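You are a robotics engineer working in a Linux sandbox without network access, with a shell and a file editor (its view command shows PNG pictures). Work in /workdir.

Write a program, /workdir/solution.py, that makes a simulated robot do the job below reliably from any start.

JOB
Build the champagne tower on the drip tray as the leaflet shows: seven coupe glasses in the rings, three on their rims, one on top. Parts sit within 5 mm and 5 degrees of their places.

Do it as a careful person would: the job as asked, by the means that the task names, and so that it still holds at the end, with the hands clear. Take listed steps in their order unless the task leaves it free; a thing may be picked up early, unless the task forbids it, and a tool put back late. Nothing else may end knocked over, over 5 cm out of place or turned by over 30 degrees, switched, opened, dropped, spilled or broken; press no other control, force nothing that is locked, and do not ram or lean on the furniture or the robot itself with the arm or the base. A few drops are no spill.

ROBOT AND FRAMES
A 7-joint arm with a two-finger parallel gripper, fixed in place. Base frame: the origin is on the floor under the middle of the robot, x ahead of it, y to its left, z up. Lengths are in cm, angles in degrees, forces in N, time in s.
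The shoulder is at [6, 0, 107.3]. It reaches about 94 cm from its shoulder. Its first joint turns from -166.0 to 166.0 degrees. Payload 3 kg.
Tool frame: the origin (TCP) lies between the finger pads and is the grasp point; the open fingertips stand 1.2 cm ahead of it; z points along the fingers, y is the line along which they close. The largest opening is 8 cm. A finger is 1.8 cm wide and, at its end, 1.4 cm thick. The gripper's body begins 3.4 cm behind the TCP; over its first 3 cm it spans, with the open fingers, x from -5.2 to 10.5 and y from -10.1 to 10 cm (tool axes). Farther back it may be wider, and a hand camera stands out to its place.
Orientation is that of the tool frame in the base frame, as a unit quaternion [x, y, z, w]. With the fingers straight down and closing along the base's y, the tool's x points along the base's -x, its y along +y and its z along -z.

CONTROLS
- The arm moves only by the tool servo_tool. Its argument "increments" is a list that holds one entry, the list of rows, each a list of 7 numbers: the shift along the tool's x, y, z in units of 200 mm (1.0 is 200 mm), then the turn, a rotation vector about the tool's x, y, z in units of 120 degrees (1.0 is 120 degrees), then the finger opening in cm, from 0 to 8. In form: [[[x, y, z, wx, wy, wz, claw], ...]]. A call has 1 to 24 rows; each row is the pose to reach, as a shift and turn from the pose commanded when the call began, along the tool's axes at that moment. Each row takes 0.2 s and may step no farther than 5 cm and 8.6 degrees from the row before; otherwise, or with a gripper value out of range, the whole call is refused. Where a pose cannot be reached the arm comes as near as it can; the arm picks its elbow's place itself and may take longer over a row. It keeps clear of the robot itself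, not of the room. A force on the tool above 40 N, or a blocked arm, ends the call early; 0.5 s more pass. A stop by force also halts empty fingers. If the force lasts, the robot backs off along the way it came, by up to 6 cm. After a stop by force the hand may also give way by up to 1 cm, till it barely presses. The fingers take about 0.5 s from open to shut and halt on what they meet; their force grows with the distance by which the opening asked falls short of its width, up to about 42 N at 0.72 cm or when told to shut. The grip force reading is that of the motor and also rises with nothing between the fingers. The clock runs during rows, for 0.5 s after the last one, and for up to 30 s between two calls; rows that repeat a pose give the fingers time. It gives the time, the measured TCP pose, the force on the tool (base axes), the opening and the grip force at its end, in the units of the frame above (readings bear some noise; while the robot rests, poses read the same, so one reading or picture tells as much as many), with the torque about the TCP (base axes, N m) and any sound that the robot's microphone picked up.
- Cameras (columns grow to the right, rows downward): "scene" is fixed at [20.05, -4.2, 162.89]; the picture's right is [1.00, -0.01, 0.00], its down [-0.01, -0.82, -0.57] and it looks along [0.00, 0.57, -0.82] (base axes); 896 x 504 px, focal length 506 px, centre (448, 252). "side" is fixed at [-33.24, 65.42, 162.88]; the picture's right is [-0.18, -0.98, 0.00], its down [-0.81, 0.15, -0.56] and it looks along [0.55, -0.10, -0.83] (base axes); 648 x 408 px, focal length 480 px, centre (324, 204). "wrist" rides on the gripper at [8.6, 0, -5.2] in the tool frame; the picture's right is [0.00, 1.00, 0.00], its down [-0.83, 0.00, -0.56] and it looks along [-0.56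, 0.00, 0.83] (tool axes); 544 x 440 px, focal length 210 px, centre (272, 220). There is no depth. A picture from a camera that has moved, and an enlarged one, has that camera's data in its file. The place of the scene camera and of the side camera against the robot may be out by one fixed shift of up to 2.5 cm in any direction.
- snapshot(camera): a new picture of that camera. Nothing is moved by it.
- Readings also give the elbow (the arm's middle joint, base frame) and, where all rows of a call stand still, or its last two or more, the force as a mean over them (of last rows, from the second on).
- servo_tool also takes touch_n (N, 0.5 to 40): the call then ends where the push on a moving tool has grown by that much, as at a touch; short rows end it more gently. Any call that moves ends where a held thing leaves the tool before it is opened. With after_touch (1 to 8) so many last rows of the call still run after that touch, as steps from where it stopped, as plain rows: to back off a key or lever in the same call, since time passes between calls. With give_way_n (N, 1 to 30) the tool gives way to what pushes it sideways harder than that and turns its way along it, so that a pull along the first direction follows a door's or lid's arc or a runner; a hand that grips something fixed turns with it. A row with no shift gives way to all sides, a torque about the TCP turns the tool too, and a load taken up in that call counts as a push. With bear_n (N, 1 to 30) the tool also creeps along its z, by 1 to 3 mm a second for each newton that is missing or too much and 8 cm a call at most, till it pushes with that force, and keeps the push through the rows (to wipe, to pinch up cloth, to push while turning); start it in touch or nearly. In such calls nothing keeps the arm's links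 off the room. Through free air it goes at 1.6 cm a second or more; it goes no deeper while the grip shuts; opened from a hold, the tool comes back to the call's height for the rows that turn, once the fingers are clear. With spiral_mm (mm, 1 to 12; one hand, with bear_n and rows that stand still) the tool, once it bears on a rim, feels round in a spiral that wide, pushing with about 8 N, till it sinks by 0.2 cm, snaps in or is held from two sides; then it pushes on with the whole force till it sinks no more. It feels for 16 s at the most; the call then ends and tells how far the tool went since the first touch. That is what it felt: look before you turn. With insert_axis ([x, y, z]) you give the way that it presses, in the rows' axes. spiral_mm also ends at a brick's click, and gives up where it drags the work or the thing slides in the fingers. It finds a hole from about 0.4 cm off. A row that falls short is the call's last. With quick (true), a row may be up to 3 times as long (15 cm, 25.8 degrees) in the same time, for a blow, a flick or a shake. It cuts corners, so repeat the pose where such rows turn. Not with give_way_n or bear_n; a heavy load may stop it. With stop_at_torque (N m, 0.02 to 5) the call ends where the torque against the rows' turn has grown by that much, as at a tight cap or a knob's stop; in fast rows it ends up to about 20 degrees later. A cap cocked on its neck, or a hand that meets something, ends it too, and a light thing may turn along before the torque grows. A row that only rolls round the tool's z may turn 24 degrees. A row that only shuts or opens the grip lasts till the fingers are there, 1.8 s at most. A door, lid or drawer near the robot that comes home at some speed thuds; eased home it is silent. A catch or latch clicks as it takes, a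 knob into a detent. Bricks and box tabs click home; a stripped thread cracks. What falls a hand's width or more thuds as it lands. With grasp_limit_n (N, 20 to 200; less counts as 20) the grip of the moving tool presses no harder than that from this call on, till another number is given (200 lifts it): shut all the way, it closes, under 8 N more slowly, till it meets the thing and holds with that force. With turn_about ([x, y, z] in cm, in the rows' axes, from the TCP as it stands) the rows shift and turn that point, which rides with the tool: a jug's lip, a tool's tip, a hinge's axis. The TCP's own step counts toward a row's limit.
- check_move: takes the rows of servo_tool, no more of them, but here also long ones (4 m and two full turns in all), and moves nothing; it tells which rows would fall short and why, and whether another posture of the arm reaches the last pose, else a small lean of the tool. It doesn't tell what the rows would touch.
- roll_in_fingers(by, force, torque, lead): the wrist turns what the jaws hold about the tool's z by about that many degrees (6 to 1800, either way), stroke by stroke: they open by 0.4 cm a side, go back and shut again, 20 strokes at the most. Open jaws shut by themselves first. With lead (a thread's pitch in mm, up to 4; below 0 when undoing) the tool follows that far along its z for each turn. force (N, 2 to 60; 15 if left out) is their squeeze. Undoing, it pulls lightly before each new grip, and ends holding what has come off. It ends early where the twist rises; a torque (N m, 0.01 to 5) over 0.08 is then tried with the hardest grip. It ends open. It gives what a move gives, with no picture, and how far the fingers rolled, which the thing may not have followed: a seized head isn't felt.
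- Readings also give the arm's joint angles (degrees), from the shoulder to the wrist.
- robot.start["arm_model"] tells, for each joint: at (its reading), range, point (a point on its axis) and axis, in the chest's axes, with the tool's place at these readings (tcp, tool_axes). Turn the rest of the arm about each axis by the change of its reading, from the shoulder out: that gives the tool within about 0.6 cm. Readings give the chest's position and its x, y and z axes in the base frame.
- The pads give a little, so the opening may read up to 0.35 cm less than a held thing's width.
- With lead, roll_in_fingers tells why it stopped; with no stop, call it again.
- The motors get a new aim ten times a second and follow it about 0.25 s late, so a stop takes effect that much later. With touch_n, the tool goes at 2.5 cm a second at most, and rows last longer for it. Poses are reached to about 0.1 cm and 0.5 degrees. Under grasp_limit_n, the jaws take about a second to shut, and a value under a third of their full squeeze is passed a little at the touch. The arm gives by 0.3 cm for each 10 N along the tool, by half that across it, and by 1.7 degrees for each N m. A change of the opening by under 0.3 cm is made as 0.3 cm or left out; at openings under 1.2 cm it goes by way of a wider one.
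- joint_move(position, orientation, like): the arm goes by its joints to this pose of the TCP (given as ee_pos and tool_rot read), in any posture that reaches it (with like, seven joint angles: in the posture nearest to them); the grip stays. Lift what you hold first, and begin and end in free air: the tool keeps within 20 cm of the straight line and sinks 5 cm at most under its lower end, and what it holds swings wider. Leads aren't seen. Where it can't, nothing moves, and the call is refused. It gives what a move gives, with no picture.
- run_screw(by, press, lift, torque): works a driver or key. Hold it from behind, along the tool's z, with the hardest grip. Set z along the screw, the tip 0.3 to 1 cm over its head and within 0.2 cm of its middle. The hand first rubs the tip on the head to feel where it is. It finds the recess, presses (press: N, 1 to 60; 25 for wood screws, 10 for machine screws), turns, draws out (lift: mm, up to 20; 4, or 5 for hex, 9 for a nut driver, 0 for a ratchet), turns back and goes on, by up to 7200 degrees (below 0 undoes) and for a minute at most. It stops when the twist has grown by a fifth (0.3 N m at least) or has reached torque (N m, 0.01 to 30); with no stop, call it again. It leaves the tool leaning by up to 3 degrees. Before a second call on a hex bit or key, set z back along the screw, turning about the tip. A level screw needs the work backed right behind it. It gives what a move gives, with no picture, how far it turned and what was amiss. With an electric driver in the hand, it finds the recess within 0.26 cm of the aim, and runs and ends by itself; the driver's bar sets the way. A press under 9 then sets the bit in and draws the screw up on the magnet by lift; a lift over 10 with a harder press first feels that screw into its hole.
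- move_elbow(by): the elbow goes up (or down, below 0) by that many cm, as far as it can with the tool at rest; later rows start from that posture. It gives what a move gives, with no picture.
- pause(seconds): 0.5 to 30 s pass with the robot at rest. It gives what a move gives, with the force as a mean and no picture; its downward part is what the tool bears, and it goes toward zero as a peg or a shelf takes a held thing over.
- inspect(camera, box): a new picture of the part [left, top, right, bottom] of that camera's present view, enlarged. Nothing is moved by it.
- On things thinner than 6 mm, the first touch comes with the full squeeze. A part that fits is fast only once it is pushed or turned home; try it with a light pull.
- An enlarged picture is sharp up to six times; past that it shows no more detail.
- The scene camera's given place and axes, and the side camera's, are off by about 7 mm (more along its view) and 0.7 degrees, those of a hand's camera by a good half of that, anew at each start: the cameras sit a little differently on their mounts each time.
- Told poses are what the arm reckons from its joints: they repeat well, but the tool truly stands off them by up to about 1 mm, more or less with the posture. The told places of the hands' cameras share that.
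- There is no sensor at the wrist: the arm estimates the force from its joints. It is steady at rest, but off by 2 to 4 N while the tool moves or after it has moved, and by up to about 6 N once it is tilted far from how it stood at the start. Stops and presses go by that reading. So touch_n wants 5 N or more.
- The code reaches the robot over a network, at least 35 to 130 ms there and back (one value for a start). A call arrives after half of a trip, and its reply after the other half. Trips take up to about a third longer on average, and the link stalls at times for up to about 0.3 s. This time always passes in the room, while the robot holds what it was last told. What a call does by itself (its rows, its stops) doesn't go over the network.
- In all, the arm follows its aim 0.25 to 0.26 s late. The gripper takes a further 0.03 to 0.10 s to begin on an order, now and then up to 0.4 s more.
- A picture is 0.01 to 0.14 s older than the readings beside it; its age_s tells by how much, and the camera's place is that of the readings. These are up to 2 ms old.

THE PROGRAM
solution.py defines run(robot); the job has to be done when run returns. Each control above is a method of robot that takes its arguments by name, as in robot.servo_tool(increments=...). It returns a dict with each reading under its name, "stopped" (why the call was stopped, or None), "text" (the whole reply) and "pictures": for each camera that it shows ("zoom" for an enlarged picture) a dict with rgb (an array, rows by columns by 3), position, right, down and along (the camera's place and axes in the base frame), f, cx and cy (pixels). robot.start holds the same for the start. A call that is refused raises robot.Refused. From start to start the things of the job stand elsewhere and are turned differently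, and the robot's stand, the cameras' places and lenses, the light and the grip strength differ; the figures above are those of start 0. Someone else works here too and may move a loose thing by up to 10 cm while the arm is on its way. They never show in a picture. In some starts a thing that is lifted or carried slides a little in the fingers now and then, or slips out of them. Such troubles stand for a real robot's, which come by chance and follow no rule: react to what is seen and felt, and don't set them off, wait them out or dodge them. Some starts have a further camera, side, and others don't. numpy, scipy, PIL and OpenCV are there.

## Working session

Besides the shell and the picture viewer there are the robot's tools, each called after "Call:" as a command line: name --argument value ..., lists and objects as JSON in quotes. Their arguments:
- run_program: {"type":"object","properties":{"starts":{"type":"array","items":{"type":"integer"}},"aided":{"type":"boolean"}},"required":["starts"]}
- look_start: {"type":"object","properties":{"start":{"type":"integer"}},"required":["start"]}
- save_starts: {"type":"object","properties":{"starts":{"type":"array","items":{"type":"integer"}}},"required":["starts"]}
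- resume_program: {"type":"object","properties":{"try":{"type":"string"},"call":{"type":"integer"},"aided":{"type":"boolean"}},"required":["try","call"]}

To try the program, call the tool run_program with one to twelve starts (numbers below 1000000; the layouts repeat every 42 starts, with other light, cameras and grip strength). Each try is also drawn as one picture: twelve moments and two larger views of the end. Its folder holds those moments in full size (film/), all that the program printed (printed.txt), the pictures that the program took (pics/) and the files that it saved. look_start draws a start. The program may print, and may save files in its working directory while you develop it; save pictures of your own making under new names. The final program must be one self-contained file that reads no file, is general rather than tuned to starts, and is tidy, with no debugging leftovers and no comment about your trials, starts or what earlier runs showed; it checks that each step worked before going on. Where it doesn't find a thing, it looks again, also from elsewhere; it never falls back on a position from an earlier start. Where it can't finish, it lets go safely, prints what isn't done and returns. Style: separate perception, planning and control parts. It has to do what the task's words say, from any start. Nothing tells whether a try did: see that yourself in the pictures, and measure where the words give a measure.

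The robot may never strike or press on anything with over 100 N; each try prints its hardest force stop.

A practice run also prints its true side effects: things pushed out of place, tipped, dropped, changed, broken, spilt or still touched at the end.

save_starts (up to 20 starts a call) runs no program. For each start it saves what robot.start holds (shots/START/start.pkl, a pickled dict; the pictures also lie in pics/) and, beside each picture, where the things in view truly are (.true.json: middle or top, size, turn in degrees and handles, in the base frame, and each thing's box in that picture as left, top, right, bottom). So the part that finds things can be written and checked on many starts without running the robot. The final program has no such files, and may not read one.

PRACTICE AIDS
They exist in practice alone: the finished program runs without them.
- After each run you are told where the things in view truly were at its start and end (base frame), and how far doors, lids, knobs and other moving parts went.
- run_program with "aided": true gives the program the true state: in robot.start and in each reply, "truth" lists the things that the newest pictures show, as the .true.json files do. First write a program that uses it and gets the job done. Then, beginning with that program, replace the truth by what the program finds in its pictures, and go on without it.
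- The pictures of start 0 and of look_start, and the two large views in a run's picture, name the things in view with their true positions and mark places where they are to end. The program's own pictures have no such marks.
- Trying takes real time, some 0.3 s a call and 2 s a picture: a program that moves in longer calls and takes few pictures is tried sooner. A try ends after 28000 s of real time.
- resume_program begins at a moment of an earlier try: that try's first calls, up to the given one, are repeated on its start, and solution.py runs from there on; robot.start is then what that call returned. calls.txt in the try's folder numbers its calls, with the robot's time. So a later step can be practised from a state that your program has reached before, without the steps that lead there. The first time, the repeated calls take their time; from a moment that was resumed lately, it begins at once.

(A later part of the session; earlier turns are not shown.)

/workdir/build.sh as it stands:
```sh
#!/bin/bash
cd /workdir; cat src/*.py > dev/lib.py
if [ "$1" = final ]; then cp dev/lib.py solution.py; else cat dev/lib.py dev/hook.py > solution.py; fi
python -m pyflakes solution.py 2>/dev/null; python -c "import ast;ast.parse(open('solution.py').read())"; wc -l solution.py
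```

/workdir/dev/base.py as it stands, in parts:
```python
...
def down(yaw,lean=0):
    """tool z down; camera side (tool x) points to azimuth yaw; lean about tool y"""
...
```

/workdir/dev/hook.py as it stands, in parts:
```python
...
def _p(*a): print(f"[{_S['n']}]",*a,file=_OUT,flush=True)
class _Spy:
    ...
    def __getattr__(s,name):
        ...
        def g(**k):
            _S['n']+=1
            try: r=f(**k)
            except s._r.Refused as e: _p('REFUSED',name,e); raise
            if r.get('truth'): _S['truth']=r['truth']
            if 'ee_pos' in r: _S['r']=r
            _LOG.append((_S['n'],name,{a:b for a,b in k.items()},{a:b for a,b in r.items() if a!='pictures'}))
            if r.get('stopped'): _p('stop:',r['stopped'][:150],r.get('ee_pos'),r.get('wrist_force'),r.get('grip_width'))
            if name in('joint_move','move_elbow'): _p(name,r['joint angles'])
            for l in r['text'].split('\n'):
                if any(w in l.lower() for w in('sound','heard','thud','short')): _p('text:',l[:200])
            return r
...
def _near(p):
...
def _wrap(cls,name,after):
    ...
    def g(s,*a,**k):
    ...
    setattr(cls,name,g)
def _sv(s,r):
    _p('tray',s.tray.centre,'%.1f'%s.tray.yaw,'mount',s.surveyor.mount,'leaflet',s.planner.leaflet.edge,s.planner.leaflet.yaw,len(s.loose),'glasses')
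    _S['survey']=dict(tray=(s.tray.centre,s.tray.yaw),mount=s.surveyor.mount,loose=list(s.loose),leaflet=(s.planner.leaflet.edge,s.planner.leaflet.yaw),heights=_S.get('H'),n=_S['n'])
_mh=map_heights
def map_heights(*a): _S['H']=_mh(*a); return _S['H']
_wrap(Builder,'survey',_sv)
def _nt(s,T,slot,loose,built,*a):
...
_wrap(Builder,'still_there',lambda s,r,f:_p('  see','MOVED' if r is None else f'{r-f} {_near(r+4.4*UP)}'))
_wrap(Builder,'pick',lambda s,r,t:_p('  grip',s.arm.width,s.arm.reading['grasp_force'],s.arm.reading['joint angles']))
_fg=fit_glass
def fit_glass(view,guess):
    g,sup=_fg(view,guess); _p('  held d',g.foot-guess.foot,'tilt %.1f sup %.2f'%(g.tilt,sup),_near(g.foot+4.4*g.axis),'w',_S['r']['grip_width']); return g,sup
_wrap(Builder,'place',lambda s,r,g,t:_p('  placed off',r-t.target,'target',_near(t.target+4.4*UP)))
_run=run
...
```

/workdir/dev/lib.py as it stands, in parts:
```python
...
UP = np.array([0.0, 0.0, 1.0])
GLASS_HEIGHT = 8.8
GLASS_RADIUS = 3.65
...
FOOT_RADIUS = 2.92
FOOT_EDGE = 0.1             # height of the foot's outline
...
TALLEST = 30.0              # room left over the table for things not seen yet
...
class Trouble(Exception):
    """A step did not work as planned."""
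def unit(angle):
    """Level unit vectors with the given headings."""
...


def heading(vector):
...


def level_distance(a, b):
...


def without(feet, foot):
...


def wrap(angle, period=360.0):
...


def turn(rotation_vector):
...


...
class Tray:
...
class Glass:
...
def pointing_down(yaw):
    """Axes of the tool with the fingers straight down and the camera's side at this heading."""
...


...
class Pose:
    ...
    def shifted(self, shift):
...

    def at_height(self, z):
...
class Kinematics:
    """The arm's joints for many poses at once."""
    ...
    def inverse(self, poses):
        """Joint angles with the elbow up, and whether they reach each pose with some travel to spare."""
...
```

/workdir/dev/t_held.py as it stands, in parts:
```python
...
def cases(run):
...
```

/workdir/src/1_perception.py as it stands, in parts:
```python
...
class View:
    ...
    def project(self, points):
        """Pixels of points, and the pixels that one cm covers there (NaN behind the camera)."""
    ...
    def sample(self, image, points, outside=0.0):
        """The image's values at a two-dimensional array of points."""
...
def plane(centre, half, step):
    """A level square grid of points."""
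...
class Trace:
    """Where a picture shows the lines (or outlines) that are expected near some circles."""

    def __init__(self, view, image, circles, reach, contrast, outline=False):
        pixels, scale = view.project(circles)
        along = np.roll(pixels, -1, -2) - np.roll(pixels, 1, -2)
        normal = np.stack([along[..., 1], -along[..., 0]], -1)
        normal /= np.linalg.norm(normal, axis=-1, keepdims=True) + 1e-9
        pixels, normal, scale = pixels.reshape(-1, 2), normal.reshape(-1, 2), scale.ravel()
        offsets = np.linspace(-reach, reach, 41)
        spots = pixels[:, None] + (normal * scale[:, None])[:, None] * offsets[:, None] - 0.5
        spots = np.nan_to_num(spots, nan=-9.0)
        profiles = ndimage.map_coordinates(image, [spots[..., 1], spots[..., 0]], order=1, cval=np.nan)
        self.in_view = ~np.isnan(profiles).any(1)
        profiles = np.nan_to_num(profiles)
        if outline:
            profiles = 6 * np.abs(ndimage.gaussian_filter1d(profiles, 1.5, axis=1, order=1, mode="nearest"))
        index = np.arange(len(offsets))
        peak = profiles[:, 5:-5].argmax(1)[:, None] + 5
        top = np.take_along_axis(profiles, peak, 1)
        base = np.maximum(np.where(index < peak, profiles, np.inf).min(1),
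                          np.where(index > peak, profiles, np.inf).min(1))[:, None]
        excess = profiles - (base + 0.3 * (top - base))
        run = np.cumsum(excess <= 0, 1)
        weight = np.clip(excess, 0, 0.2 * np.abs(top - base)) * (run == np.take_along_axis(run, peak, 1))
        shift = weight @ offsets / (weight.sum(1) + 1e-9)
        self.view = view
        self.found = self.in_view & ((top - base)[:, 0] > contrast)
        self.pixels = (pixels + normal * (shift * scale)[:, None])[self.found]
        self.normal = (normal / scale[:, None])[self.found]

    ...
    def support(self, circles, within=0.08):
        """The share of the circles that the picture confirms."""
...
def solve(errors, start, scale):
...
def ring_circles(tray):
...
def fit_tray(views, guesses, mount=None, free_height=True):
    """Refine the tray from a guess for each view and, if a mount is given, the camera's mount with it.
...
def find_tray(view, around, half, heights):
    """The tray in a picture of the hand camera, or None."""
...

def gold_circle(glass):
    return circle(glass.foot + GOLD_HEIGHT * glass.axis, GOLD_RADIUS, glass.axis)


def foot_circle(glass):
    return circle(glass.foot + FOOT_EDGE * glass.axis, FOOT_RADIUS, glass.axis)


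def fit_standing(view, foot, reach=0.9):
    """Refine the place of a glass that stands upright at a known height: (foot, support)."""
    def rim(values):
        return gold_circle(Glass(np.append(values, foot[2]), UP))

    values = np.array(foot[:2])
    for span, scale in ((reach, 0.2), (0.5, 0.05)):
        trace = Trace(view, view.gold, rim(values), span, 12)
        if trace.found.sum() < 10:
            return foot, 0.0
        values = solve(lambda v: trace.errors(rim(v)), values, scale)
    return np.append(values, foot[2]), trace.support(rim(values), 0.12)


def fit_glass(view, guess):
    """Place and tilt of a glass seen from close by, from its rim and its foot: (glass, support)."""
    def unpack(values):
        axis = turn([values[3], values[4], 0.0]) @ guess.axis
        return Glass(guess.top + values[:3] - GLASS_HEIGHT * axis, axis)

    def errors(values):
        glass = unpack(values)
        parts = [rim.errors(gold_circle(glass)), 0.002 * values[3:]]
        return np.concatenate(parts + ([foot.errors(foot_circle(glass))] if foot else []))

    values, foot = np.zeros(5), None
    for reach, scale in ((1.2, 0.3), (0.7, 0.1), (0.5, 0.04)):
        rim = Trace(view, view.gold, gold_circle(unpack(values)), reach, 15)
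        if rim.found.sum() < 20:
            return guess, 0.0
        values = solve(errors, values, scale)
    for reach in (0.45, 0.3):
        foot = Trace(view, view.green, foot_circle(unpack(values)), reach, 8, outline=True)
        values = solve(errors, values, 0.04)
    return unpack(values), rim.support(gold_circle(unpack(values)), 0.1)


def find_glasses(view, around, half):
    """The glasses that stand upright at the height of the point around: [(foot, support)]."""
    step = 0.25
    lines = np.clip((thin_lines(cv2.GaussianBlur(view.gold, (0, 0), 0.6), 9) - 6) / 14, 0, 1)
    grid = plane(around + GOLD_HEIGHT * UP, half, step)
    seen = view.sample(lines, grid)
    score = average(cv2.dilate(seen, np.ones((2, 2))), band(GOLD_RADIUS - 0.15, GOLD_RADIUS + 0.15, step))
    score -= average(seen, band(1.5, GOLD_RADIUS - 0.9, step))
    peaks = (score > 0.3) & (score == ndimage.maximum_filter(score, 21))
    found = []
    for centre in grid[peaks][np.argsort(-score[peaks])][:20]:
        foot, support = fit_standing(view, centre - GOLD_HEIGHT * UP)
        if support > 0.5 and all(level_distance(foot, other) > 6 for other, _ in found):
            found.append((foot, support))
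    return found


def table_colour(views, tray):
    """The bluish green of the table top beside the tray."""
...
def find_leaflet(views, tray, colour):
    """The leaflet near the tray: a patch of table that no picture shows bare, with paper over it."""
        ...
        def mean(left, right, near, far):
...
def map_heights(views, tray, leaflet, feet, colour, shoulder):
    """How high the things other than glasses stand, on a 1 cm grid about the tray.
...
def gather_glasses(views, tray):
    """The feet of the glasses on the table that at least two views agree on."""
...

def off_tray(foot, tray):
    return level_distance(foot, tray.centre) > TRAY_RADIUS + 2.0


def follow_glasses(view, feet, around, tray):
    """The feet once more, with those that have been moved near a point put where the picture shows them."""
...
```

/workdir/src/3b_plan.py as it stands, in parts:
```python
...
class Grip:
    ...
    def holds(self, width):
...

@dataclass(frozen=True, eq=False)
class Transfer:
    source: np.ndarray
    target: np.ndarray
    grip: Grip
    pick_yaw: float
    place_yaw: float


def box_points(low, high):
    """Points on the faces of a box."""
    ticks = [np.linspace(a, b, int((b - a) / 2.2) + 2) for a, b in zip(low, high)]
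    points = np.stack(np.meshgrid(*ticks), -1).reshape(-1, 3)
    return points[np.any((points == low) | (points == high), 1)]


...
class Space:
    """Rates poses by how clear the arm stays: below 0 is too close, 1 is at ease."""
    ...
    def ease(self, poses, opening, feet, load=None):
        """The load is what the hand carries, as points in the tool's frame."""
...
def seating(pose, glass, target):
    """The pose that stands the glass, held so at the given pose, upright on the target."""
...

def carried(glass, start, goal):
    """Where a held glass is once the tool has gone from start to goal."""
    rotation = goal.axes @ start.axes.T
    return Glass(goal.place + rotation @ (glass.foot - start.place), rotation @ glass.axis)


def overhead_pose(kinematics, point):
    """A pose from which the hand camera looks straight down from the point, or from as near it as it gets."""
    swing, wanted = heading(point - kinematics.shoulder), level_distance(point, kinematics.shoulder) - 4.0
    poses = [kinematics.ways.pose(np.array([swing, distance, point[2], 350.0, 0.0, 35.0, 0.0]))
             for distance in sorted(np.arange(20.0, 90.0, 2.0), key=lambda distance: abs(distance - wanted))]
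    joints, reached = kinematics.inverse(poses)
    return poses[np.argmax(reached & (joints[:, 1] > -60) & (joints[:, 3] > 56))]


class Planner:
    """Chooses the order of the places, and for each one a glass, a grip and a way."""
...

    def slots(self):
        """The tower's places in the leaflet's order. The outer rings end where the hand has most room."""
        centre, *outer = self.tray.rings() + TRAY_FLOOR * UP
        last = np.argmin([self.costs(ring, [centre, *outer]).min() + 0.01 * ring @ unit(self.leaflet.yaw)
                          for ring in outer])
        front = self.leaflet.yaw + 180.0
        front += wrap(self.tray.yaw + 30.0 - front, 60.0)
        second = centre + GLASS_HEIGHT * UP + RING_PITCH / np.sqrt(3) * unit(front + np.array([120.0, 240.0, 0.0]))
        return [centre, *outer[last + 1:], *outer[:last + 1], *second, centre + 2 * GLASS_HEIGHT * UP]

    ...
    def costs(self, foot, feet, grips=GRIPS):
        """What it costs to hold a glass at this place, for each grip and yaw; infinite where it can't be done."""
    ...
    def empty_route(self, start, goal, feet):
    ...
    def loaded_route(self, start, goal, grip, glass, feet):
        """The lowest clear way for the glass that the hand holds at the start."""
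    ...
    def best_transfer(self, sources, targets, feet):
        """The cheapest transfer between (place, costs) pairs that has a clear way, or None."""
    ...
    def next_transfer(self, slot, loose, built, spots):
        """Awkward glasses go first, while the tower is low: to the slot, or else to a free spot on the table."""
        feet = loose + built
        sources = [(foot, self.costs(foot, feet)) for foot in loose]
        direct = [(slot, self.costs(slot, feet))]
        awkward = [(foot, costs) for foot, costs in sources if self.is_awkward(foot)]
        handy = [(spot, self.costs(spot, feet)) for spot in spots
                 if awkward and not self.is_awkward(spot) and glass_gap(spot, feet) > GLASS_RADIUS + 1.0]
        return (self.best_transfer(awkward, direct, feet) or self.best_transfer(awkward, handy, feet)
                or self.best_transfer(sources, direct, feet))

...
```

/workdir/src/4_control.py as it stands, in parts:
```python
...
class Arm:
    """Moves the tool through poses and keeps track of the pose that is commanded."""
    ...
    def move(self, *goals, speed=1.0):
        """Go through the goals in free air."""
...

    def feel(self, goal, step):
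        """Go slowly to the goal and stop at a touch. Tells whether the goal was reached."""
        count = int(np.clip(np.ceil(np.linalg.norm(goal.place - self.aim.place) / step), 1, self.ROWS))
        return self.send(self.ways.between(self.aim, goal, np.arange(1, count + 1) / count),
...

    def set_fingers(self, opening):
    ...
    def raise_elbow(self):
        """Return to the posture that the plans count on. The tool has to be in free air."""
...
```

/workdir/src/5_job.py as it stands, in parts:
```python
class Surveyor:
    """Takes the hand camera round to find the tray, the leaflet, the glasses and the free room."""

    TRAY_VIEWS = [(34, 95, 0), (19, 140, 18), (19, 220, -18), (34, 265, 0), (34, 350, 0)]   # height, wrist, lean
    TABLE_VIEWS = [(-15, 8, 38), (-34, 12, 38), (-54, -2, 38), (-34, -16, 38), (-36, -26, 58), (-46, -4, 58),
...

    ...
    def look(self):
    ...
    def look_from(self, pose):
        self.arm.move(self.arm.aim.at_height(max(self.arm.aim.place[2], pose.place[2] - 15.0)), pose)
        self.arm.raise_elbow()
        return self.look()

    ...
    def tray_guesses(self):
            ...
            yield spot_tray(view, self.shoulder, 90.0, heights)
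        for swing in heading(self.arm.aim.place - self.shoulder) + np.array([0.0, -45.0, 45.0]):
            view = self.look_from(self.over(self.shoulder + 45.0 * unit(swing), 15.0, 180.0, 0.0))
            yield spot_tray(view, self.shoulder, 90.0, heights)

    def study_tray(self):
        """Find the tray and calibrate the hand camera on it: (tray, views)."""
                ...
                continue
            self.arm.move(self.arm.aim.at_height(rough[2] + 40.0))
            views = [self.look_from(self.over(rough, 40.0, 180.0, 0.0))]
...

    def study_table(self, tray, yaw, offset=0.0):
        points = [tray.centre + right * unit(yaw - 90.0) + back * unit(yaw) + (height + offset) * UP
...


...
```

View /workdir/v/m2.png

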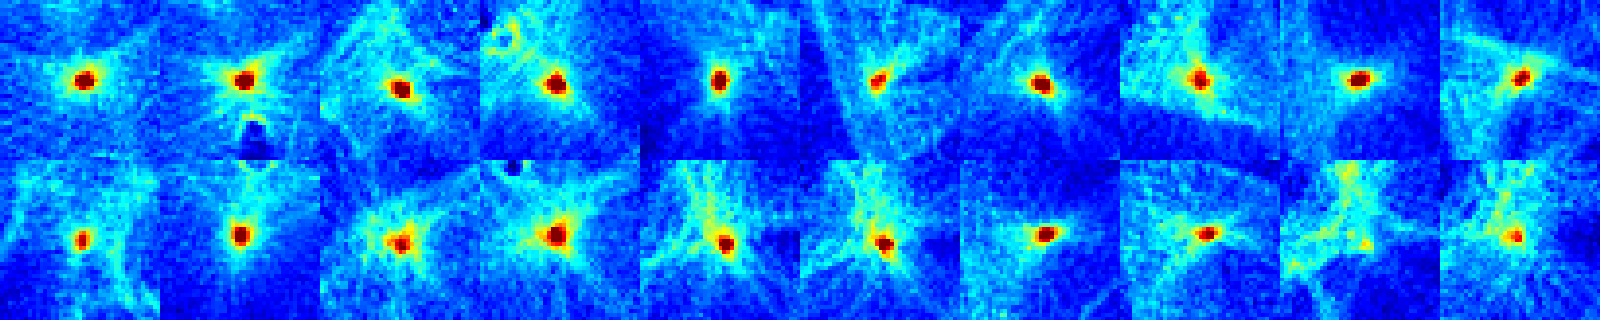

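```bash
cd /workdir && python - <<'EOF'
s=open('src/1_perception.py').read()
a=s.index('def fit_glass'); b=s.index('def find_glasses')
s=s[:a]+'''def find_foot(view, glass):
    """The middle of the pale disc that shows near where the glass's foot is expected, or None."""
    step, half = 0.05, 16
    level = plane(FOOT_EDGE * UP, FOOT_RADIUS + 1.2, step)
    grid = glass.foot + level @ turn(np.degrees(np.cross(UP, glass.axis))).T
    image, corner = view.sample(view.green, grid), len(grid) // 2 - half

    def shade(radius, spoke):
        i, j = corner + np.rint(radius * spoke[:2] / step).astype(int)
        return image[i:i + 2 * half + 1, j:j + 2 * half + 1]

    rises = [np.min([shade(FOOT_RADIUS - inset, spoke) for inset in (0.08, 0.3, 0.55)], 0)
             - shade(FOOT_RADIUS + 0.08, spoke) for spoke in unit(np.arange(0.0, 360.0, 5.0))]
    votes = ndimage.gaussian_filter(np.clip(np.array(rises) / 30, 0, 1).mean(0), 0.7)
    i, j = np.unravel_index(votes.argmax(), votes.shape)
    rival = np.where(np.hypot(*np.ogrid[-i:len(votes) - i, -j:len(votes) - j]) > 0.35 / step, votes, 0).max()
    return grid[corner + i, corner + j] if votes[i, j] > 1.3 * rival else None


def fit_glass(view, guess):
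    """Place and tilt of a glass seen from close by, from its rim and its foot: (glass, support)."""
    def unpack(values):
        axis = turn([values[3], values[4], 0.0]) @ guess.axis
        return Glass(guess.top + values[:3] - GLASS_HEIGHT * axis, axis)

    def errors(values):
        glass = unpack(values)
        parts = [rim.errors(gold_circle(glass)), np.repeat(0.4 * values[:2], 20), 0.002 * values[3:]]
        if foot is not None:
            pixels, scale = view.project(np.array([glass.foot + FOOT_EDGE * glass.axis, foot]))
            parts.append(np.repeat(0.5 * (pixels[0] - pixels[1]) / scale[0], 60))
        return np.concatenate(parts)

    values, foot = np.zeros(5), None
    for scale in (0.15, 0.1, 0.05):
        rim = Trace(view, view.gold, gold_circle(unpack(values)), 0.5, 15)
        if rim.found.sum() < 20:
            return guess, 0.0
        values = solve(errors, values, scale)
        foot = find_foot(view, unpack(values))
    return unpack(values), rim.support(gold_circle(unpack(values)), 0.1)


def follow_held(view, guess, hinge):
    """A held glass, which may have sunk in the fingers or swung about the hinge: (glass, support)."""
    fits = [fit_glass(view, guess)]
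    if fits[0][1] < 0.6:
        axes = [turn(angle * hinge) @ guess.axis for angle in (0, 8, -8, 16, -16, 25, -25)]
        fits += [fit_glass(view, Glass(guess.top - drop * UP - GLASS_HEIGHT * axis, axis))
                 for axis in axes for drop in (0.0, 0.5, 1.0, 1.5)]
    return max(fits, key=lambda fit: fit[1] + 0.1 * (fit is fits[0]))


'''+s[b:]
a=s.index('def foot_circle'); b=s.index('def fit_standing')
s=s[:a]+s[b:]
s=s.replace('''    """Where a picture shows the lines (or outlines) that are expected near some circles."""''','''    """Where a picture shows the lines that are expected near some circles."""''').replace(", contrast, outline=False)",", contrast)")
s=s.replace('''        if outline:
            profiles = 6 * np.abs(ndimage.gaussian_filter1d(profiles, 1.5, axis=1, order=1, mode="nearest"))
''','')
open('src/1_perception.py','w').write(s)
EOF
./build.sh; cat > dev/t_held2.py <<'EOF'
import sys; sys.path.insert(0,'/workdir/dev')
from t_held import *
for run in sys.argv[1:]:
    tray=Tray(*log(run)['survey']['tray'])
    for n,v,pose,t,w in cases(run):
        true=Glass(np.array(t['centre'])-4.4*UP,UP); A=pointing_down(heading(pose.axes[:,0]))
        t0=time.time(); g,s=follow_held(v,true,pose.axes[:,1]); t0=time.time()-t0
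        g2,s2=follow_held(v,Glass(true.top+0.8*UP-8.8*turn(12*pose.axes[:,1])@UP,turn(12*pose.axes[:,1])@UP),pose.axes[:,1])
        tr,_,sup=fit_tray([v],[tray],free_height=False)
        S=lambda T:Trace(v,v.green,ring_circles(T),0.45,18).support(ring_circles(T),0.12)
        print(n,'tilt',t['tilt'],'top',(g.top-true.top)@A,'foot',((g.foot-true.foot)@A)[:2],'%.1f'%g.tilt,'sup %.2f'%s,find_foot(v,g) is not None,'%.1fs'%t0,'| far guess',(g2.foot-g.foot)@A,'| tray',(tr.centre-tray.centre)[:2],'%.2f'%S(tray),'%.2f'%max(S(Tray(tray.centre+d*unit(a),tray.yaw)) for a in(0,90,180,270) for d in(.6,2,5,7.6)))
EOF
python dev/t_held2.py 011_start4
```

```text
1161 solution.py
61 tilt 0 top [ 0.06 -0.01 -0.13] foot [ 0.12 -0.05] 0.5 sup 0.83 True 0.0s | far guess [-0.04  0.01  0.01] | tray [0.09 0.01] 0.84 0.17
63 tilt 0 top [ 0.03 -0.04 -0.12] foot [ 0.07 -0.16] 0.8 sup 0.80 True 0.0s | far guess [-0.    0.02  0.  ] | tray [0.1  0.02] 0.81 0.17
84 tilt 1 top [-0.03  0.04  0.03] foot [-0.1  -0.01] 0.6 sup 0.80 True 0.0s | far guess [ 0.03  0.03 -0.01] | tray [ 0.04 -0.04] 0.72 0.14
86 tilt 1 top [-0.01  0.   -0.06] foot [-0.06 -0.09] 0.7 sup 0.87 True 0.0s | far guess [-0.01  0.04  0.  ] | tray [ 0.06 -0.02] 0.70 0.15
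102 tilt 0 top [-0.    0.07  0.02] foot [-0.02  0.07] 0.1 sup 0.92 True 0.0s | far guess [ 0.02  0.03 -0.  ] | tray [0.01 0.02] 0.80 0.17
104 tilt 0 top [0.01 0.08 0.  ] foot [0.03 0.11] 0.2 sup 0.83 True 0.0s | far guess [-0.06 -0.05  0.01] | tray [ 0.01 -0.01] 0.72 0.18
121 tilt 0 top [-0.04  0.02 -0.07] foot [-0.12  0.01] 0.6 sup 0.73 True 0.0s | far guess [0.   0.02 0.  ] | tray [ 0.01 -0.02] 0.76 0.17
123 tilt 0 top [ 0.02 -0.   -0.02] foot [-0.01 -0.03] 0.2 sup 0.80 True 0.0s | far guess [-0.02  0.02  0.01] | tray [ 0.03 -0.05] 0.71 0.17
139 tilt 0 top [-0.08  0.01 -0.03] foot [-0.11  0.03] 0.2 sup 0.87 True 0.0s | far guess [-0.    0.    0.01] | tray [ 0.01 -0.03] 0.74 0.18
141 tilt 0 top [-0.03 -0.01 -0.07] foot [-0.03  0.01] 0.2 sup 0.90 True 0.0s | far guess [ 0.04 -0.01 -0.  ] | tray [ 0.04 -0.04] 0.64 0.20
157 tilt 0 top [0.   0.05 0.01] foot [-0.04  0.1 ] 0.4 sup 0.93 True 0.0s | far guess [-0.01 -0.01  0.  ] | tray [-0.02 -0.01] 0.73 0.19
159 tilt 0 top [-0.    0.01 -0.01] foot [-0.05  0.02] 0.3 sup 0.75 True 0.0s | far guess [0.05 0.02 0.01] | tray [ 0.   -0.01] 0.69 0.19
175 tilt 1 top [-0.01 -0.03 -0.05] foot [-0.13 -0.09] 0.9 sup 0.62 True 0.0s | far guess [-0.01  0.01 -0.  ] | tray [ 0.06 -0.04] 0.64 0.17
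177 tilt 1 top [ 0.   -0.04 -0.05] foot [-0.12 -0.09] 0.9 sup 0.60 True 0.0s | far guess [ 0.01 -0.   -0.  ] | tray [ 0.06 -0.06] 0.65 0.21
193 tilt 0 top [-0.01  0.04 -0.01] foot [-0.08  0.09] 0.5 sup 0.73 True 0.0s | far guess [0.01 0.03 0.  ] | tray [0.01 0.  ] 0.77 0.20
195 tilt 0 top [-0.04  0.03 -0.09] foot [-0.12  0.08] 0.6 sup 0.73 True 0.0s | far guess [ 0.04 -0.03 -0.01] | tray [0.03 0.  ] 0.82 0.21
212 tilt 1 top [-0.05 -0.04  0.  ] foot [-0.19  0.02] 1.0 sup 0.97 True 0.0s | far guess [ 0.01 -0.   -0.  ] | tray [ 0.   -0.01] 0.69 0.17
214 tilt 1 top [-0.   -0.06 -0.01] foot [-0.15 -0.02] 1.0 sup 0.90 True 0.0s | far guess [-0.03 -0.02  0.  ] | tray [ 0.03 -0.01] 0.66 0.17
232 tilt 0 top [ 0.02  0.   -0.04] foot [-0.07 -0.01] 0.6 sup 0.80 False 0.0s | far guess [ 0.01 -0.   -0.  ] | tray [ 0.01 -0.04] 0.59 0.18
234 tilt 0 top [-0.03  0.02 -0.06] foot [-0.11  0.01] 0.5 sup 0.77 True 0.0s | far guess [-0.02  0.01  0.01] | tray [ 0.04 -0.  ] 0.62 0.16
```

```bash
cd /workdir && python - <<'EOF'
s=open('src/1_perception.py').read()
s=s.replace('''def gold_circle(''','''def tray_in_place(view, tray):
    circles = ring_circles(tray)
    trace = Trace(view, view.green, circles, 0.45, 18)
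    return trace.support(circles, 0.2) > 0.38 * trace.in_view.mean()


def gold_circle(''')
open('src/1_perception.py','w').write(s)
s=open('src/3b_plan.py').read()
s=s.replace('''    def slots(self):
        """The tower's places in the leaflet's order. The outer rings end where the hand has most room."""''','''    def slots(self):
        """The tower's places in the leaflet's order. The outer rings end where the hand has most room."""''')
s=s.replace('''        direct = [(slot, self.costs(slot, feet))]
''','''        direct = [(slot, self.costs(slot, feet))]
        astray = [(foot, costs) for foot, costs in sources if np.linalg.norm(foot - slot) < GLASS_RADIUS]
        if astray:
            return self.best_transfer(astray, direct, feet)
''')
open('src/3b_plan.py','w').write(s)
s=open('src/5_job.py').read()
a=s.index('    def study_table'); 
s=s[:a]+'''    def study_table(self, tray, yaw, offset):
        """Views from above. Where the robot's own frame is in the way, the view is taken from lower down."""
        views = []
        for right, back, height in self.TABLE_VIEWS:
            point = tray.centre + right * unit(yaw - 90.0) + back * unit(yaw)
            for z in (height + offset, self.LOWEST):
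                try:
                    self.arm.move(self.arm.aim.at_height(min(self.arm.aim.place[2], point[2] + z + 20.0 * (z > self.LOWEST))))
                    views.append(self.look_from(overhead_pose(self.arm.kinematics, point + z * UP)))
                    break
                except Trouble:
                    continue
        return views


class Builder:
    """Builds the tower glass by glass and checks each step."""

    GLASSES = 11
    SETBACKS = 8
    HOVER = 4.5             # over the grip, for a close look with the fingertips clear of the rim
    WELL_PLACED = 0.3

    def __init__(self, robot):
        self.arm = Arm(robot, Kinematics(robot.start))
        self.surveyor = Surveyor(robot, self.arm)
        self.tray = self.planner = None
        self.slots, self.built, self.loose, self.spots = [], [], [], []
        self.transfer = self.held = None

    def survey(self):
        """Find the tray, the leaflet, the glasses and the free room."""
        self.tray, views = self.surveyor.study_tray()
        colour = table_colour(views, self.tray)
        leaflet = find_leaflet(views, self.tray, colour)
        self.take_stock(leaflet.yaw if leaflet else heading(self.tray.centre - self.arm.ways.shoulder), views)

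    def take_stock(self, yaw, views):
        kinematics = self.arm.kinematics
        for offset in (0.0, -4.0):
            views = views + self.surveyor.study_table(self.tray, yaw, offset)
            self.follow_tray(views)
            colour = table_colour(views, self.tray)
            self.loose, leaflet = gather_glasses(views, self.tray), find_leaflet(views, self.tray, colour)
            self.count_built(views)
            if leaflet and len(self.loose) + len(self.built) >= self.GLASSES:
                break
        if leaflet is None:
            raise Trouble("the leaflet was not found")
        heights = map_heights(views, self.tray, leaflet, self.loose, colour, kinematics.shoulder)
        self.planner = Planner(Space(kinematics, self.tray, heights), self.tray, leaflet)
        if not self.built:
            self.slots = self.planner.slots()

    def follow_tray(self, views):
        """If the tray has been moved, move the tower's places with it."""
        old = self.tray
        views = sorted(views[-len(Surveyor.TABLE_VIEWS):], key=lambda view: level_distance(view.place, old.centre))[:4]
        if sum(tray_in_place(view, old) for view in views) >= 2:
            return
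        found = next(filter(None, (find_tray(view, old.centre, 30.0, old.centre[2:]) for view in views)), None)
        if found is None:
            raise Trouble("the drip tray is gone")
        found, _, _ = fit_tray(views, [found] * len(views), free_height=False)
        spin = wrap(found.yaw - old.yaw, 60.0)
        self.tray = Tray(found.centre, old.yaw + spin)
        self.slots = [found.centre + turn(spin * UP) @ (slot - old.centre) for slot in self.slots]

    def count_built(self, views):
        """See which places are filled. A glass that stands amiss in the next one counts as loose."""
        self.built = []
        for slot in self.slots:
            foot = agreed_foot(views, slot)
            if foot is None:
                break
            if level_distance(foot, slot) > 1.5 * self.WELL_PLACED:
                self.loose.append(foot)
                break
            self.built.append(foot)

    def go_over(self, pose):
        """Take the empty hand to a place above the pose."""
        route = self.planner.empty_route(self.arm.aim, pose.shifted(self.HOVER * UP), self.loose + self.built)
        if route is None:
            raise Trouble("there is no clear way to the glass")
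        self.arm.move(route[0])
        self.arm.opening = 8.0
        self.arm.move(route[1])
        self.arm.raise_elbow()

    def still_there(self, foot):
        """Look at the glasses near this one. Gives its exact foot, or None if any of them was moved."""
        view, before = self.surveyor.look(), self.loose
        self.loose = follow_glasses(view, before, np.array([*foot[:2], self.tray.centre[2]]), self.tray)
        if any(all(new is not old for old in before) for new in self.loose):
            return None
        exact, support = fit_standing(view, foot)
        if support < 0.45:
            raise Trouble("a glass is not where it was")
        return exact

    def pick(self):
        """Take the glass. Tells whether things were still as the plan had them."""
        arm, grip, foot, yaw = self.arm, self.transfer.grip, self.transfer.source, self.transfer.pick_yaw
        self.go_over(grip.pose(foot, yaw))
        for _ in range(2):
            foot = self.still_there(foot)
            if foot is None:
                return False
            arm.opening = grip.opening
            arm.move(grip.pose(foot, yaw).shifted(self.HOVER * UP), speed=0.7)
        if not arm.feel(grip.pose(foot, yaw), 0.4):
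            raise Trouble("the fingers met something above the glass")
        arm.set_fingers(grip.closing)
        if not grip.holds(arm.width):
            raise Trouble("the fingers did not close on the glass")
        self.held = Held(Glass(foot, UP), arm.pose)
        self.loose = without(self.loose, foot)
        if off_tray(foot, self.tray):
            self.spots = without(self.spots, foot) + [foot]
        return True

    def carry(self, target, *goals, speed):
        """Move with the glass and see how it sits in the fingers. Gives the pose that stands it on the target."""
        arm, grip = self.arm, self.transfer.grip
        arm.move(*goals, speed=speed)
        if not grip.holds(arm.width):
            raise Trouble("the glass has left the fingers")
        view = self.surveyor.look()
        glass, support = follow_held(view, self.held.at(arm.pose), arm.pose.axes[:, 1])
        if support < 0.4:
            raise Trouble("the glass can't be made out in the fingers")
        self.held = Held(glass, arm.pose)
        if not off_tray(target, self.tray) and not tray_in_place(view, self.tray):
            raise Trouble("the tray is not where it was")
        seat = seating(arm.pose, glass, target)
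        if self.planner.space.ease([seat], grip.opening, self.loose + self.built)[0] < -0.3:
            raise Trouble("the glass sits too crooked in the fingers")
        return seat

    def place(self, target, yaw):
        """Stand the held glass on the target and see where it stands."""
        arm, grip = self.arm, self.transfer.grip
        route = self.planner.loaded_route(arm.aim, grip.pose(target, yaw), grip, self.held.at(arm.aim),
                                          self.loose + self.built)
        if route is None:
            raise Trouble("there is no clear way for the glass")
        seat = self.carry(target, *route, speed=0.5)
        arm.move(seat.at_height(arm.aim.place[2]), speed=0.3)
        for _ in range(3):
            seat = self.carry(target, seat.shifted(2.0 * UP), speed=0.3)
            if self.touch_down(seat):
                break
        else:
            raise Trouble("the glass does not sit down in its place")
        arm.set_fingers(grip.opening)
        self.held = None
        arm.move(arm.aim.shifted(self.HOVER * UP), speed=0.3)
        foot, support = fit_standing(self.surveyor.look(), target)
        if support < 0.45:
            raise Trouble("the glass does not stand where it was put")
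        return foot

    def touch_down(self, seat):
        """Lower the glass till it stands. Tells whether that was at the right height."""
        arm = self.arm
        arm.move(seat.shifted(2.0 * UP), speed=0.3)
        return (arm.feel(seat.shifted(0.6 * UP), 0.3) and not arm.feel(seat.shifted(-0.4 * UP), 0.05)
                and abs(arm.pose.place[2] - seat.place[2]) < 0.22 and self.transfer.grip.holds(arm.width))

    def step(self):
        """One transfer towards the next place of the tower."""
        slot = self.slots[len(self.built)]
        self.transfer = self.planner.next_transfer(slot, self.loose, self.built, self.spots)
        if self.transfer is None:
            raise Trouble("no glass can be brought to the next place")
        if self.pick():
            foot = self.place(self.transfer.target, self.transfer.place_yaw)
            well_placed = np.linalg.norm(foot - slot) < self.WELL_PLACED
            (self.built if well_placed else self.loose).append(foot)

    def let_go(self):
        """Put a glass that is still held back where it came from, and take the hand up."""
        arm = self.arm
        if self.held and self.transfer.grip.holds(arm.width):
            try:
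                self.place(self.transfer.source, self.transfer.pick_yaw)
            except Trouble:
                arm.feel(arm.aim.at_height(self.tray.centre[2] + GLASS_HEIGHT - 2.0), 0.3)
        self.held = None
        if self.transfer:
            arm.set_fingers(self.transfer.grip.opening)
            arm.move(arm.aim.shifted(self.HOVER * UP), speed=0.3)
            arm.opening = 8.0
            arm.rise_to(self.tray.centre[2] + Surveyor.LOWEST)

    def build(self):
        self.survey()
        setbacks = 0
        for _ in range(4 * self.GLASSES):
            try:
                self.step()
            except Trouble as trouble:
                self.let_go()
                setbacks += 1
                if setbacks > self.SETBACKS:
                    raise
                print(f"Looking round again: {trouble}.")
                self.take_stock(self.planner.leaflet.yaw, [])
            if len(self.built) == self.GLASSES:
                self.arm.rise_to(self.tray.centre[2] + Surveyor.LOWEST + 4.0)
                return
        raise Trouble("the glasses don't stay in their places")


def run(robot):
    builder = Builder(robot)
    try:
        builder.build()
    except Trouble as trouble:
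        print(f"Not done: {trouble}; {len(builder.built)} of {Builder.GLASSES} glasses stand in the tower.")
    else:
        print("The tower stands.")
'''
s=s.replace('''    TRAY_VIEWS =''','''    LOWEST = 38.0           # over the table, for ways that count on nothing but TALLEST
    TRAY_VIEWS =''',1)
s=s.replace('''                    self.arm.move(self.arm.aim.at_height(min(self.arm.aim.place[2], point[2] + z + 20.0 * (z > self.LOWEST))))
                    views.append(self.look_from(overhead_pose(self.arm.kinematics, point + z * UP)))
                    break
                except Trouble:
                    continue
''','''                    views.append(self.look_from(overhead_pose(self.arm.kinematics, point + z * UP)))
                    break
                except Trouble:
                    self.arm.move(self.arm.aim.at_height(point[2] + self.LOWEST))
''').replace("for z in (height + offset, self.LOWEST):","for z in (max(height + offset, self.LOWEST), self.LOWEST):")
s=s.replace('''        self.arm.move(self.arm.aim.at_height(max(self.arm.aim.place[2], pose.place[2] - 15.0)), pose)
''','''        self.arm.move(pose)
''').replace("self.arm.move(self.arm.aim.at_height(rough[2] + 40.0))","self.arm.rise_to(rough[2] + 40.0)")
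s=s.replace('''        for swing in heading(self.arm.aim.place - self.shoulder) + np.array([0.0, -45.0, 45.0]):
''','''        self.arm.rise_to(self.shoulder[2] + 15.0)
        for swing in heading(self.arm.aim.place - self.shoulder) + np.array([0.0, -35.0, 35.0]):
''')
open('src/5_job.py','w').write(s)
s=open('src/4_control.py').read()
s=s.replace('''    def feel(''','''    def rise_to(self, z):
        """Go straight up to this height, or as far as the arm gets."""
        poses = [self.aim.at_height(height) for height in np.arange(z, self.aim.place[2], -2.0)]
        if poses and (reached := self.kinematics.inverse(poses)[1]).any():
            self.move(poses[reached.argmax()], speed=0.7)

    def feel(''')
open('src/4_control.py','w').write(s)
s=open('src/3b_plan.py').read()
a=s.index('def carried('); b=s.index('def overhead_pose')
s=s[:a]+s[b:]
s=s.replace('''def box_points(''','''@dataclass(frozen=True, eq=False)
class Held:
    """A glass in the fingers, as it was at one pose of the tool."""
    glass: Glass
    pose: Pose

    def at(self, pose):
        rotation = pose.axes @ self.pose.axes.T
        return Glass(pose.place + rotation @ (self.glass.foot - self.pose.place), rotation @ self.glass.axis)


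def box_points(''')
open('src/3b_plan.py','w').write(s)
s=open('src/1_perception.py').read()
s=s.replace('''def off_tray(''','''def agreed_foot(views, guess):
    """The foot of a glass near the guess as the nearest views agree on it, or None."""
    nearest = sorted(views, key=lambda view: level_distance(view.place, guess))[:6]
    feet = np.array([foot for foot, support in (fit_standing(view, guess) for view in nearest) if support > 0.5])
    agreeing = [foot for foot in feet if level_distance(foot, np.median(feet, 0)) < 0.3]
    return np.mean(agreeing, 0) if len(agreeing) >= 3 else None


def off_tray(''')
open('src/1_perception.py','w').write(s)
s=open('dev/hook.py').read()
s=s.replace("_wrap(Builder,'survey',_sv)","_wrap(Builder,'take_stock',_sv)").replace("def _sv(s,r):","def _sv(s,r,*a):").replace("len(s.loose),'glasses')","len(s.loose),'loose',len(s.built),'built')")
s=s.replace("_S['survey']=dict(","_S['survey']=_S.get('survey') or dict(")
s=s.replace("lambda s,r,t:_p('  grip'","lambda s,r:_p('  grip'")
s=s.replace('''_fg=fit_glass
def fit_glass(view,guess):
    g,sup=_fg(view,guess);''','''_fg=follow_held
def follow_held(view,guess,h):
    g,sup=_fg(view,guess,h);''')
s=s.replace("lambda s,r,g,t:_p('  placed off',r-t.target,'target',_near(t.target+4.4*UP)))","lambda s,r,t,y:_p('  placed off',r-t,'target',_near(t+4.4*UP)))\n_wrap(Builder,'touch_down',lambda s,r,seat:_p('  touch',r,'%.2f'%(s.arm.pose.place[2]-seat.place[2]),s.arm.reading['wrist_force']))")
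s=s.replace("if r.get('stopped'): _p(","if r.get('stopped') and 'as much as was asked' not in r['stopped']: _p(")
open('dev/hook.py','w').write(s)
EOF
./build.sh
cat > dev/sum.py <<'EOF'
"""short account of runs: python dev/sum.py 012"""
import sys,glob,re,pickle,numpy as np
np.set_printoptions(precision=2,suppress=True)
for d in sorted(glob.glob(f'/workdir/runs/{sys.argv[1]}_*'),key=lambda d:int(d.split('start')[1])):
    try: T=open(d+'/dev.txt').read().split('\n')
    except: print(d,'no log'); continue
    vec=lambda l,k:np.array(re.search(k+r' \[([^\]]*)\]',l).group(1).split(),float)
    off=[np.linalg.norm(vec(l,'placed off')) for l in T if 'placed off' in l]
    err=[np.linalg.norm(vec(l,'err')[:2]) for l in T if 'placed off' in l and 'err' in l]
    tz=[float(l.split()[3]) for l in T if '  touch' in l]
    print(d.split('/')[-1],open(d+'/printed.txt').read().strip().split('\n')[-1][:90],'| off %.2f true %.2f touch %.2f..%.2f'%(max(off,default=0),max(err,default=0),min(tz,default=0),max(tz,default=0)),T[-2])
    for l in T:
        odd=any(w in l for w in('TROUBLE','MOVED','STAGE','stop:','text:','REFUSED','Error','touch False'))
        if '  held' in l: odd=np.linalg.norm(vec(l,'held d'))>0.25 or float(l.split('sup ')[1][:4])<0.5
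        if 'placed off' in l: odd=np.linalg.norm(vec(l,'placed off'))>0.2
        if odd: print('    ',l[:190])
EOF
```

```text
1274 solution.py
```

Call:
run_program --starts '[0,4,6,20]' --aided true

```text
start 0: the program ran to its end; ended at 53 s after 37 calls; force stops 0; side effects: none; picture: runs/012_start0/film.png
truly, at the start (base frame, cm): drip tray middle [21.9, 52.3, 74.9], turned -45.0 degrees; coupe glass middle [6.0, 68.2, 78.4], turned -36.0 degrees; coupe glass middle [36.2, 38.0, 78.4], turned -45.0 degrees; coupe glass middle [2.1, 56.5, 78.4], turned -45.0 degrees; coupe glass middle [29.5, 17.5, 78.4], turned 14.0 degrees; coupe glass middle [16.4, 71.4, 78.4], turned -45.0 degrees; coupe glass middle [41.0, 45.9, 78.4], turned -42.0 degrees; coupe glass middle [-5.2, 63.4, 78.4], turned -10.0 degrees; coupe glass middle [34.8, 27.6, 78.4], turned -46.0 degrees; coupe glass middle [6.9, 82.4, 78.4], turned 14.0 degrees; coupe glass middle [56.0, 44.3, 78.4], turned -53.0 degrees; coupe glass middle [3.6, 44.5, 78.4], turned 41.0 degrees; truffle pack middle [-7.1, 75.0, 74.9], turned 41.0 degrees
truly, at the end (base frame, cm): drip tray middle [21.9, 52.3, 74.9], turned -45.0 degrees; coupe glass middle [6.0, 68.2, 78.4], turned -36.0 degrees; coupe glass middle [36.2, 38.0, 78.4], turned -45.0 degrees; coupe glass middle [2.1, 56.5, 78.4], turned -45.0 degrees; coupe glass middle [29.5, 17.5, 78.4], turned 14.0 degrees; coupe glass middle [16.4, 71.4, 78.4], turned -45.0 degrees; coupe glass middle [41.0, 45.9, 78.4], turned -42.0 degrees; coupe glass middle [-5.2, 63.4, 78.4], turned -10.0 degrees; coupe glass middle [34.8, 27.6, 78.4], turned -46.0 degrees; coupe glass middle [6.9, 82.4, 78.4], turned 14.0 degrees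; coupe glass middle [56.0, 44.3, 78.4], turned -53.0 degrees; coupe glass middle [3.6, 44.5, 78.4], turned 41.0 degrees
truly, parts that move: pink favor box inner wall turns from 90 (shut) to 0 (open) degrees: -0 at the start, -0 to -0 on the way, -0 at the end; pink favor box right front ear turns from 90 (shut) to 0 (open) degrees: -0 at the start, -0 to -0 on the way, -0 at the end; pink favor box wall top turns from 90 (shut) to 0 (open) degrees: -0 at the start, -0 to -0 on the way, -0 at the end; pink favor box front wall turns from 90 (shut) to 0 (open) degrees: -0 at the start, -0 to -0 on the way, -0 at the end; pink favor box left front ear turns from 90 (shut) to 0 (open) degrees: -0 at the start, -0 to -0 on the way, -0 at the end
Not done: the arm stopped on its way (None); 0 of 11 glasses stand in the tower.

start 4: the program ran to its end; ended at 1228 s after 844 calls; force stops 0; side effects: none; picture: runs/012_start4/film.png
truly, at the start (base frame, cm): drip tray middle [60.8, 20.5, 74.9], turned -45.0 degrees; coupe glass middle [33.2, 19.9, 78.4], turned -130.0 degrees; coupe glass middle [73.3, 4.0, 78.4], turned -35.0 degrees; coupe glass middle [42.0, 28.4, 78.4], turned -32.0 degrees; coupe glass middle [56.7, -1.3, 78.4], turned 46.0 degrees; coupe glass middle [48.5, 40.3, 78.4], turned -13.0 degrees; coupe glass middle [81.6, 16.2, 78.4], turned -47.0 degrees; coupe glass middle [37.1, 37.1, 78.4], turned -45.0 degrees; coupe glass middle [67.3, -6.5, 78.4], turned -91.0 degrees; coupe glass middle [55.6, 55.0, 78.4], turned 138.0 degrees; coupe glass middle [91.0, 8.1, 78.4], turned -144.0 degrees; coupe glass middle [44.6, 11.3, 78.4], turned -61.0 degrees; truffle pack middle [31.8, 43.1, 74.9], turned 41.0 degrees
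truly, at the end (base frame, cm): drip tray middle [60.8, 20.5, 74.9], turned -45.0 degrees; coupe glass middle [59.7, 24.8, 87.7], turned -140.0 degrees; coupe glass middle [65.0, 19.3, 87.7], turned -20.0 degrees; coupe glass middle [55.4, 25.8, 78.9], turned -42.0 degrees; coupe glass middle [68.1, 22.4, 78.9], turned 65.0 degrees; coupe glass middle [66.2, 15.1, 78.9], turned -42.0 degrees; coupe glass middle [53.4, 18.6, 78.9], turned -38.0 degrees; coupe glass middle [60.8, 20.6, 78.9], turned -75.0 degrees; coupe glass middle [58.8, 13.1, 78.9], turned -71.0 degrees; coupe glass middle [57.6, 17.4, 87.7], turned 178.0 degrees; coupe glass middle [94.8, 11.5, 78.4], turned -150.0 degrees; coupe glass middle [62.8, 27.8, 78.9], turned -51.0 degrees; round balloon middle [85.5, -7.7, 85.2], turned -43.0 degrees; star balloon middle [98.4, -3.4, 88.6], turned -50.0 degrees; tower leaflet middle [82.0, 40.5, 87.3], turned -46.0 degrees; heart balloon middle [85.8, -22.2, 84.5], turned -57.0 degrees
truly, parts that move: pink favor box inner wall turns from 90 (shut) to 0 (open) degrees: -0 at the start, -0 to -0 on the way, -0 at the end; pink favor box wall top turns from 90 (shut) to 0 (open) degrees: -0 at the start, -0 to -0 on the way, -0 at the end; pink favor box right front ear turns from 90 (shut) to 0 (open) degrees: -0 at the start, -0 to -0 on the way, -0 at the end; pink favor box front wall turns from 90 (shut) to 0 (open) degrees: -0 at the start, -0 to -0 on the way, -0 at the end; pink favor box left front ear turns from 90 (shut) to 0 (open) degrees: -0 at the start, -0 to -0 on the way, -0 at the end
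Looking round again: no glass can be brought to the next place.
Looking round again: no glass can be brought to the next place.
Looking round again: no glass can be brought to the next place.
Looking round again: no glass can be brought to the next place.
Looking round again: no glass can be brought to the next place.
Looking round again: no glass can be brought to the next place.
Looking round again: no glass can be brought to the next place.
Looking round again: no glass can be brought to the next place.
Not done: no glass can be brought to the next place; 0 of 11 glasses stand in the tower.

start 6: the program ran to its end; ended at 483 s after 300 calls; force stops 2, the hardest at 69 N; side effects: none; picture: runs/012_start6/film.png
truly, at the start (base frame, cm): drip tray middle [47.5, 16.5, 74.9], turned -90.0 degrees; coupe glass middle [47.4, 39.6, 78.4], turned -89.0 degrees; coupe glass middle [43.3, -8.4, 78.4], turned -101.0 degrees; coupe glass middle [36.5, 33.5, 78.4], turned -90.0 degrees; coupe glass middle [28.5, 8.0, 78.4], turned -104.0 degrees; coupe glass middle [58.5, 36.4, 78.4], turned 175.0 degrees; coupe glass middle [55.9, -2.8, 78.4], turned -120.0 degrees; coupe glass middle [30.4, 49.5, 78.4], turned -134.0 degrees; coupe glass middle [32.5, -7.0, 78.4], turned 69.0 degrees; coupe glass middle [61.1, 51.7, 78.4], turned 156.0 degrees; coupe glass middle [73.2, -10.5, 78.4], turned -48.0 degrees; coupe glass middle [30.8, 23.9, 78.4], turned -88.0 degrees; tower leaflet middle [74.3, 19.9, 87.3], turned -88.0 degrees; round balloon middle [45.0, -20.8, 85.2], turned -88.0 degrees; star balloon middle [57.2, -27.0, 88.6], turned -95.0 degrees
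truly, at the end (base frame, cm): drip tray middle [47.5, 16.5, 74.9], turned -90.0 degrees; coupe glass middle [54.0, 12.7, 78.9], turned -119.0 degrees; coupe glass middle [43.0, 16.5, 87.7], turned -36.0 degrees; coupe glass middle [47.5, 9.0, 78.9], turned -124.0 degrees; coupe glass middle [47.6, 16.6, 78.9], turned -105.0 degrees; coupe glass middle [40.9, 20.4, 78.9], turned 170.0 degrees; coupe glass middle [49.6, 12.7, 87.7], turned -100.0 degrees; coupe glass middle [49.7, 20.3, 87.7], turned -173.0 degrees; coupe glass middle [40.8, 12.8, 78.9], turned 139.0 degrees; coupe glass middle [54.0, 20.3, 78.9], turned 136.0 degrees; coupe glass middle [73.2, -10.5, 78.4], turned -48.0 degrees; coupe glass middle [47.5, 24.1, 78.9], turned -104.0 degrees; round balloon middle [45.0, -20.8, 85.2], turned -88.0 degrees; star balloon middle [57.2, -27.0, 88.6], turned -95.0 degrees; tower leaflet middle [74.3, 19.9, 87.3], turned -88.0 degrees; heart balloon middle [35.0, -31.4, 84.5], turned -102.0 degrees
truly, parts that move: pink favor box inner wall turns from 90 (shut) to 0 (open) degrees: -0 at the start, -0 to -0 on the way, -0 at the end; pink favor box right front ear turns from 90 (shut) to 0 (open) degrees: -0 at the start, -0 to -0 on the way, -0 at the end; pink favor box wall top turns from 90 (shut) to 0 (open) degrees: -0 at the start, -0 to -0 on the way, -0 at the end; pink favor box front wall turns from 90 (shut) to 0 (open) degrees: -0 at the start, -0 to -0 on the way, -0 at the end; pink favor box left front ear turns from 90 (shut) to 0 (open) degrees: -0 at the start, -0 to -0 on the way, -0 at the end
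Looking round again: the arm stopped on its way (stopped in row 13: the force on the tool passed its limit at 69 N (the readings are from after the stop); the commanded pose is now the measured one).
Not done: the drip tray is gone; 10 of 11 glasses stand in the tower.

start 20: the program ran to its end; ended at 458 s after 270 calls; force stops 0; side effects: none; picture: runs/012_start20/film.png
truly, at the start (base frame, cm): drip tray middle [57.5, 16.5, 74.9], turned -90.0 degrees; coupe glass middle [57.6, 36.6, 78.4], turned -94.0 degrees; coupe glass middle [58.2, -3.4, 78.4], turned -90.0 degrees; coupe glass middle [38.0, 41.9, 78.4], turned -133.0 degrees; coupe glass middle [37.0, 6.0, 78.4], turned -130.0 degrees; coupe glass middle [67.0, 33.9, 78.4], turned -90.0 degrees; coupe glass middle [67.3, -4.2, 78.4], turned -93.0 degrees; coupe glass middle [48.6, 44.4, 78.4], turned -94.0 degrees; coupe glass middle [43.7, -11.0, 78.4], turned -31.0 degrees; coupe glass middle [76.7, 39.2, 78.4], turned -88.0 degrees; coupe glass middle [67.5, -15.0, 78.4], turned 80.0 degrees; coupe glass middle [38.2, 22.8, 78.4], turned 164.0 degrees; round balloon middle [55.0, -20.9, 85.2], turned -88.0 degrees; heart balloon middle [45.0, -31.4, 84.5], turned -102.0 degrees; star balloon middle [67.2, -27.0, 88.6], turned -95.0 degrees; tower leaflet middle [85.1, 5.3, 87.3], turned -89.0 degrees
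truly, at the end (base frame, cm): drip tray middle [57.5, 16.5, 74.9], turned -90.0 degrees; coupe glass middle [57.5, 24.1, 78.9], turned -103.0 degrees; coupe glass middle [57.5, 16.4, 96.5], turned -70.0 degrees; coupe glass middle [64.1, 12.7, 78.9], turned -173.0 degrees; coupe glass middle [57.4, 16.5, 78.9], turned -124.0 degrees; coupe glass middle [50.9, 20.3, 78.9], turned -96.0 degrees; coupe glass middle [59.6, 12.6, 87.7], turned -74.0 degrees; coupe glass middle [59.7, 20.2, 87.7], turned -119.0 degrees; coupe glass middle [53.0, 16.5, 87.7], turned 5.0 degrees; coupe glass middle [50.8, 12.6, 78.9], turned -103.0 degrees; coupe glass middle [57.4, 8.9, 78.9], turned 124.0 degrees; coupe glass middle [64.0, 20.2, 78.9], turned 149.0 degrees; tower leaflet middle [85.1, 5.3, 87.3], turned -89.0 degrees
truly, parts that move: pink favor box inner wall turns from 90 (shut) to 0 (open) degrees: -0 at the start, -0 to -0 on the way, -0 at the end; pink favor box wall top turns from 90 (shut) to 0 (open) degrees: -0 at the start, -0 to -0 on the way, -0 at the end; pink favor box right front ear turns from 90 (shut) to 0 (open) degrees: -0 at the start, -0 to -0 on the way, -0 at the end; pink favor box front wall turns from 90 (shut) to 0 (open) degrees: -0 at the start, -0 to -0 on the way, -0 at the end; pink favor box left front ear turns from 90 (shut) to 0 (open) degrees: -0 at the start, -0 to -0 on the way, -0 at the end
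The tower stands.
```

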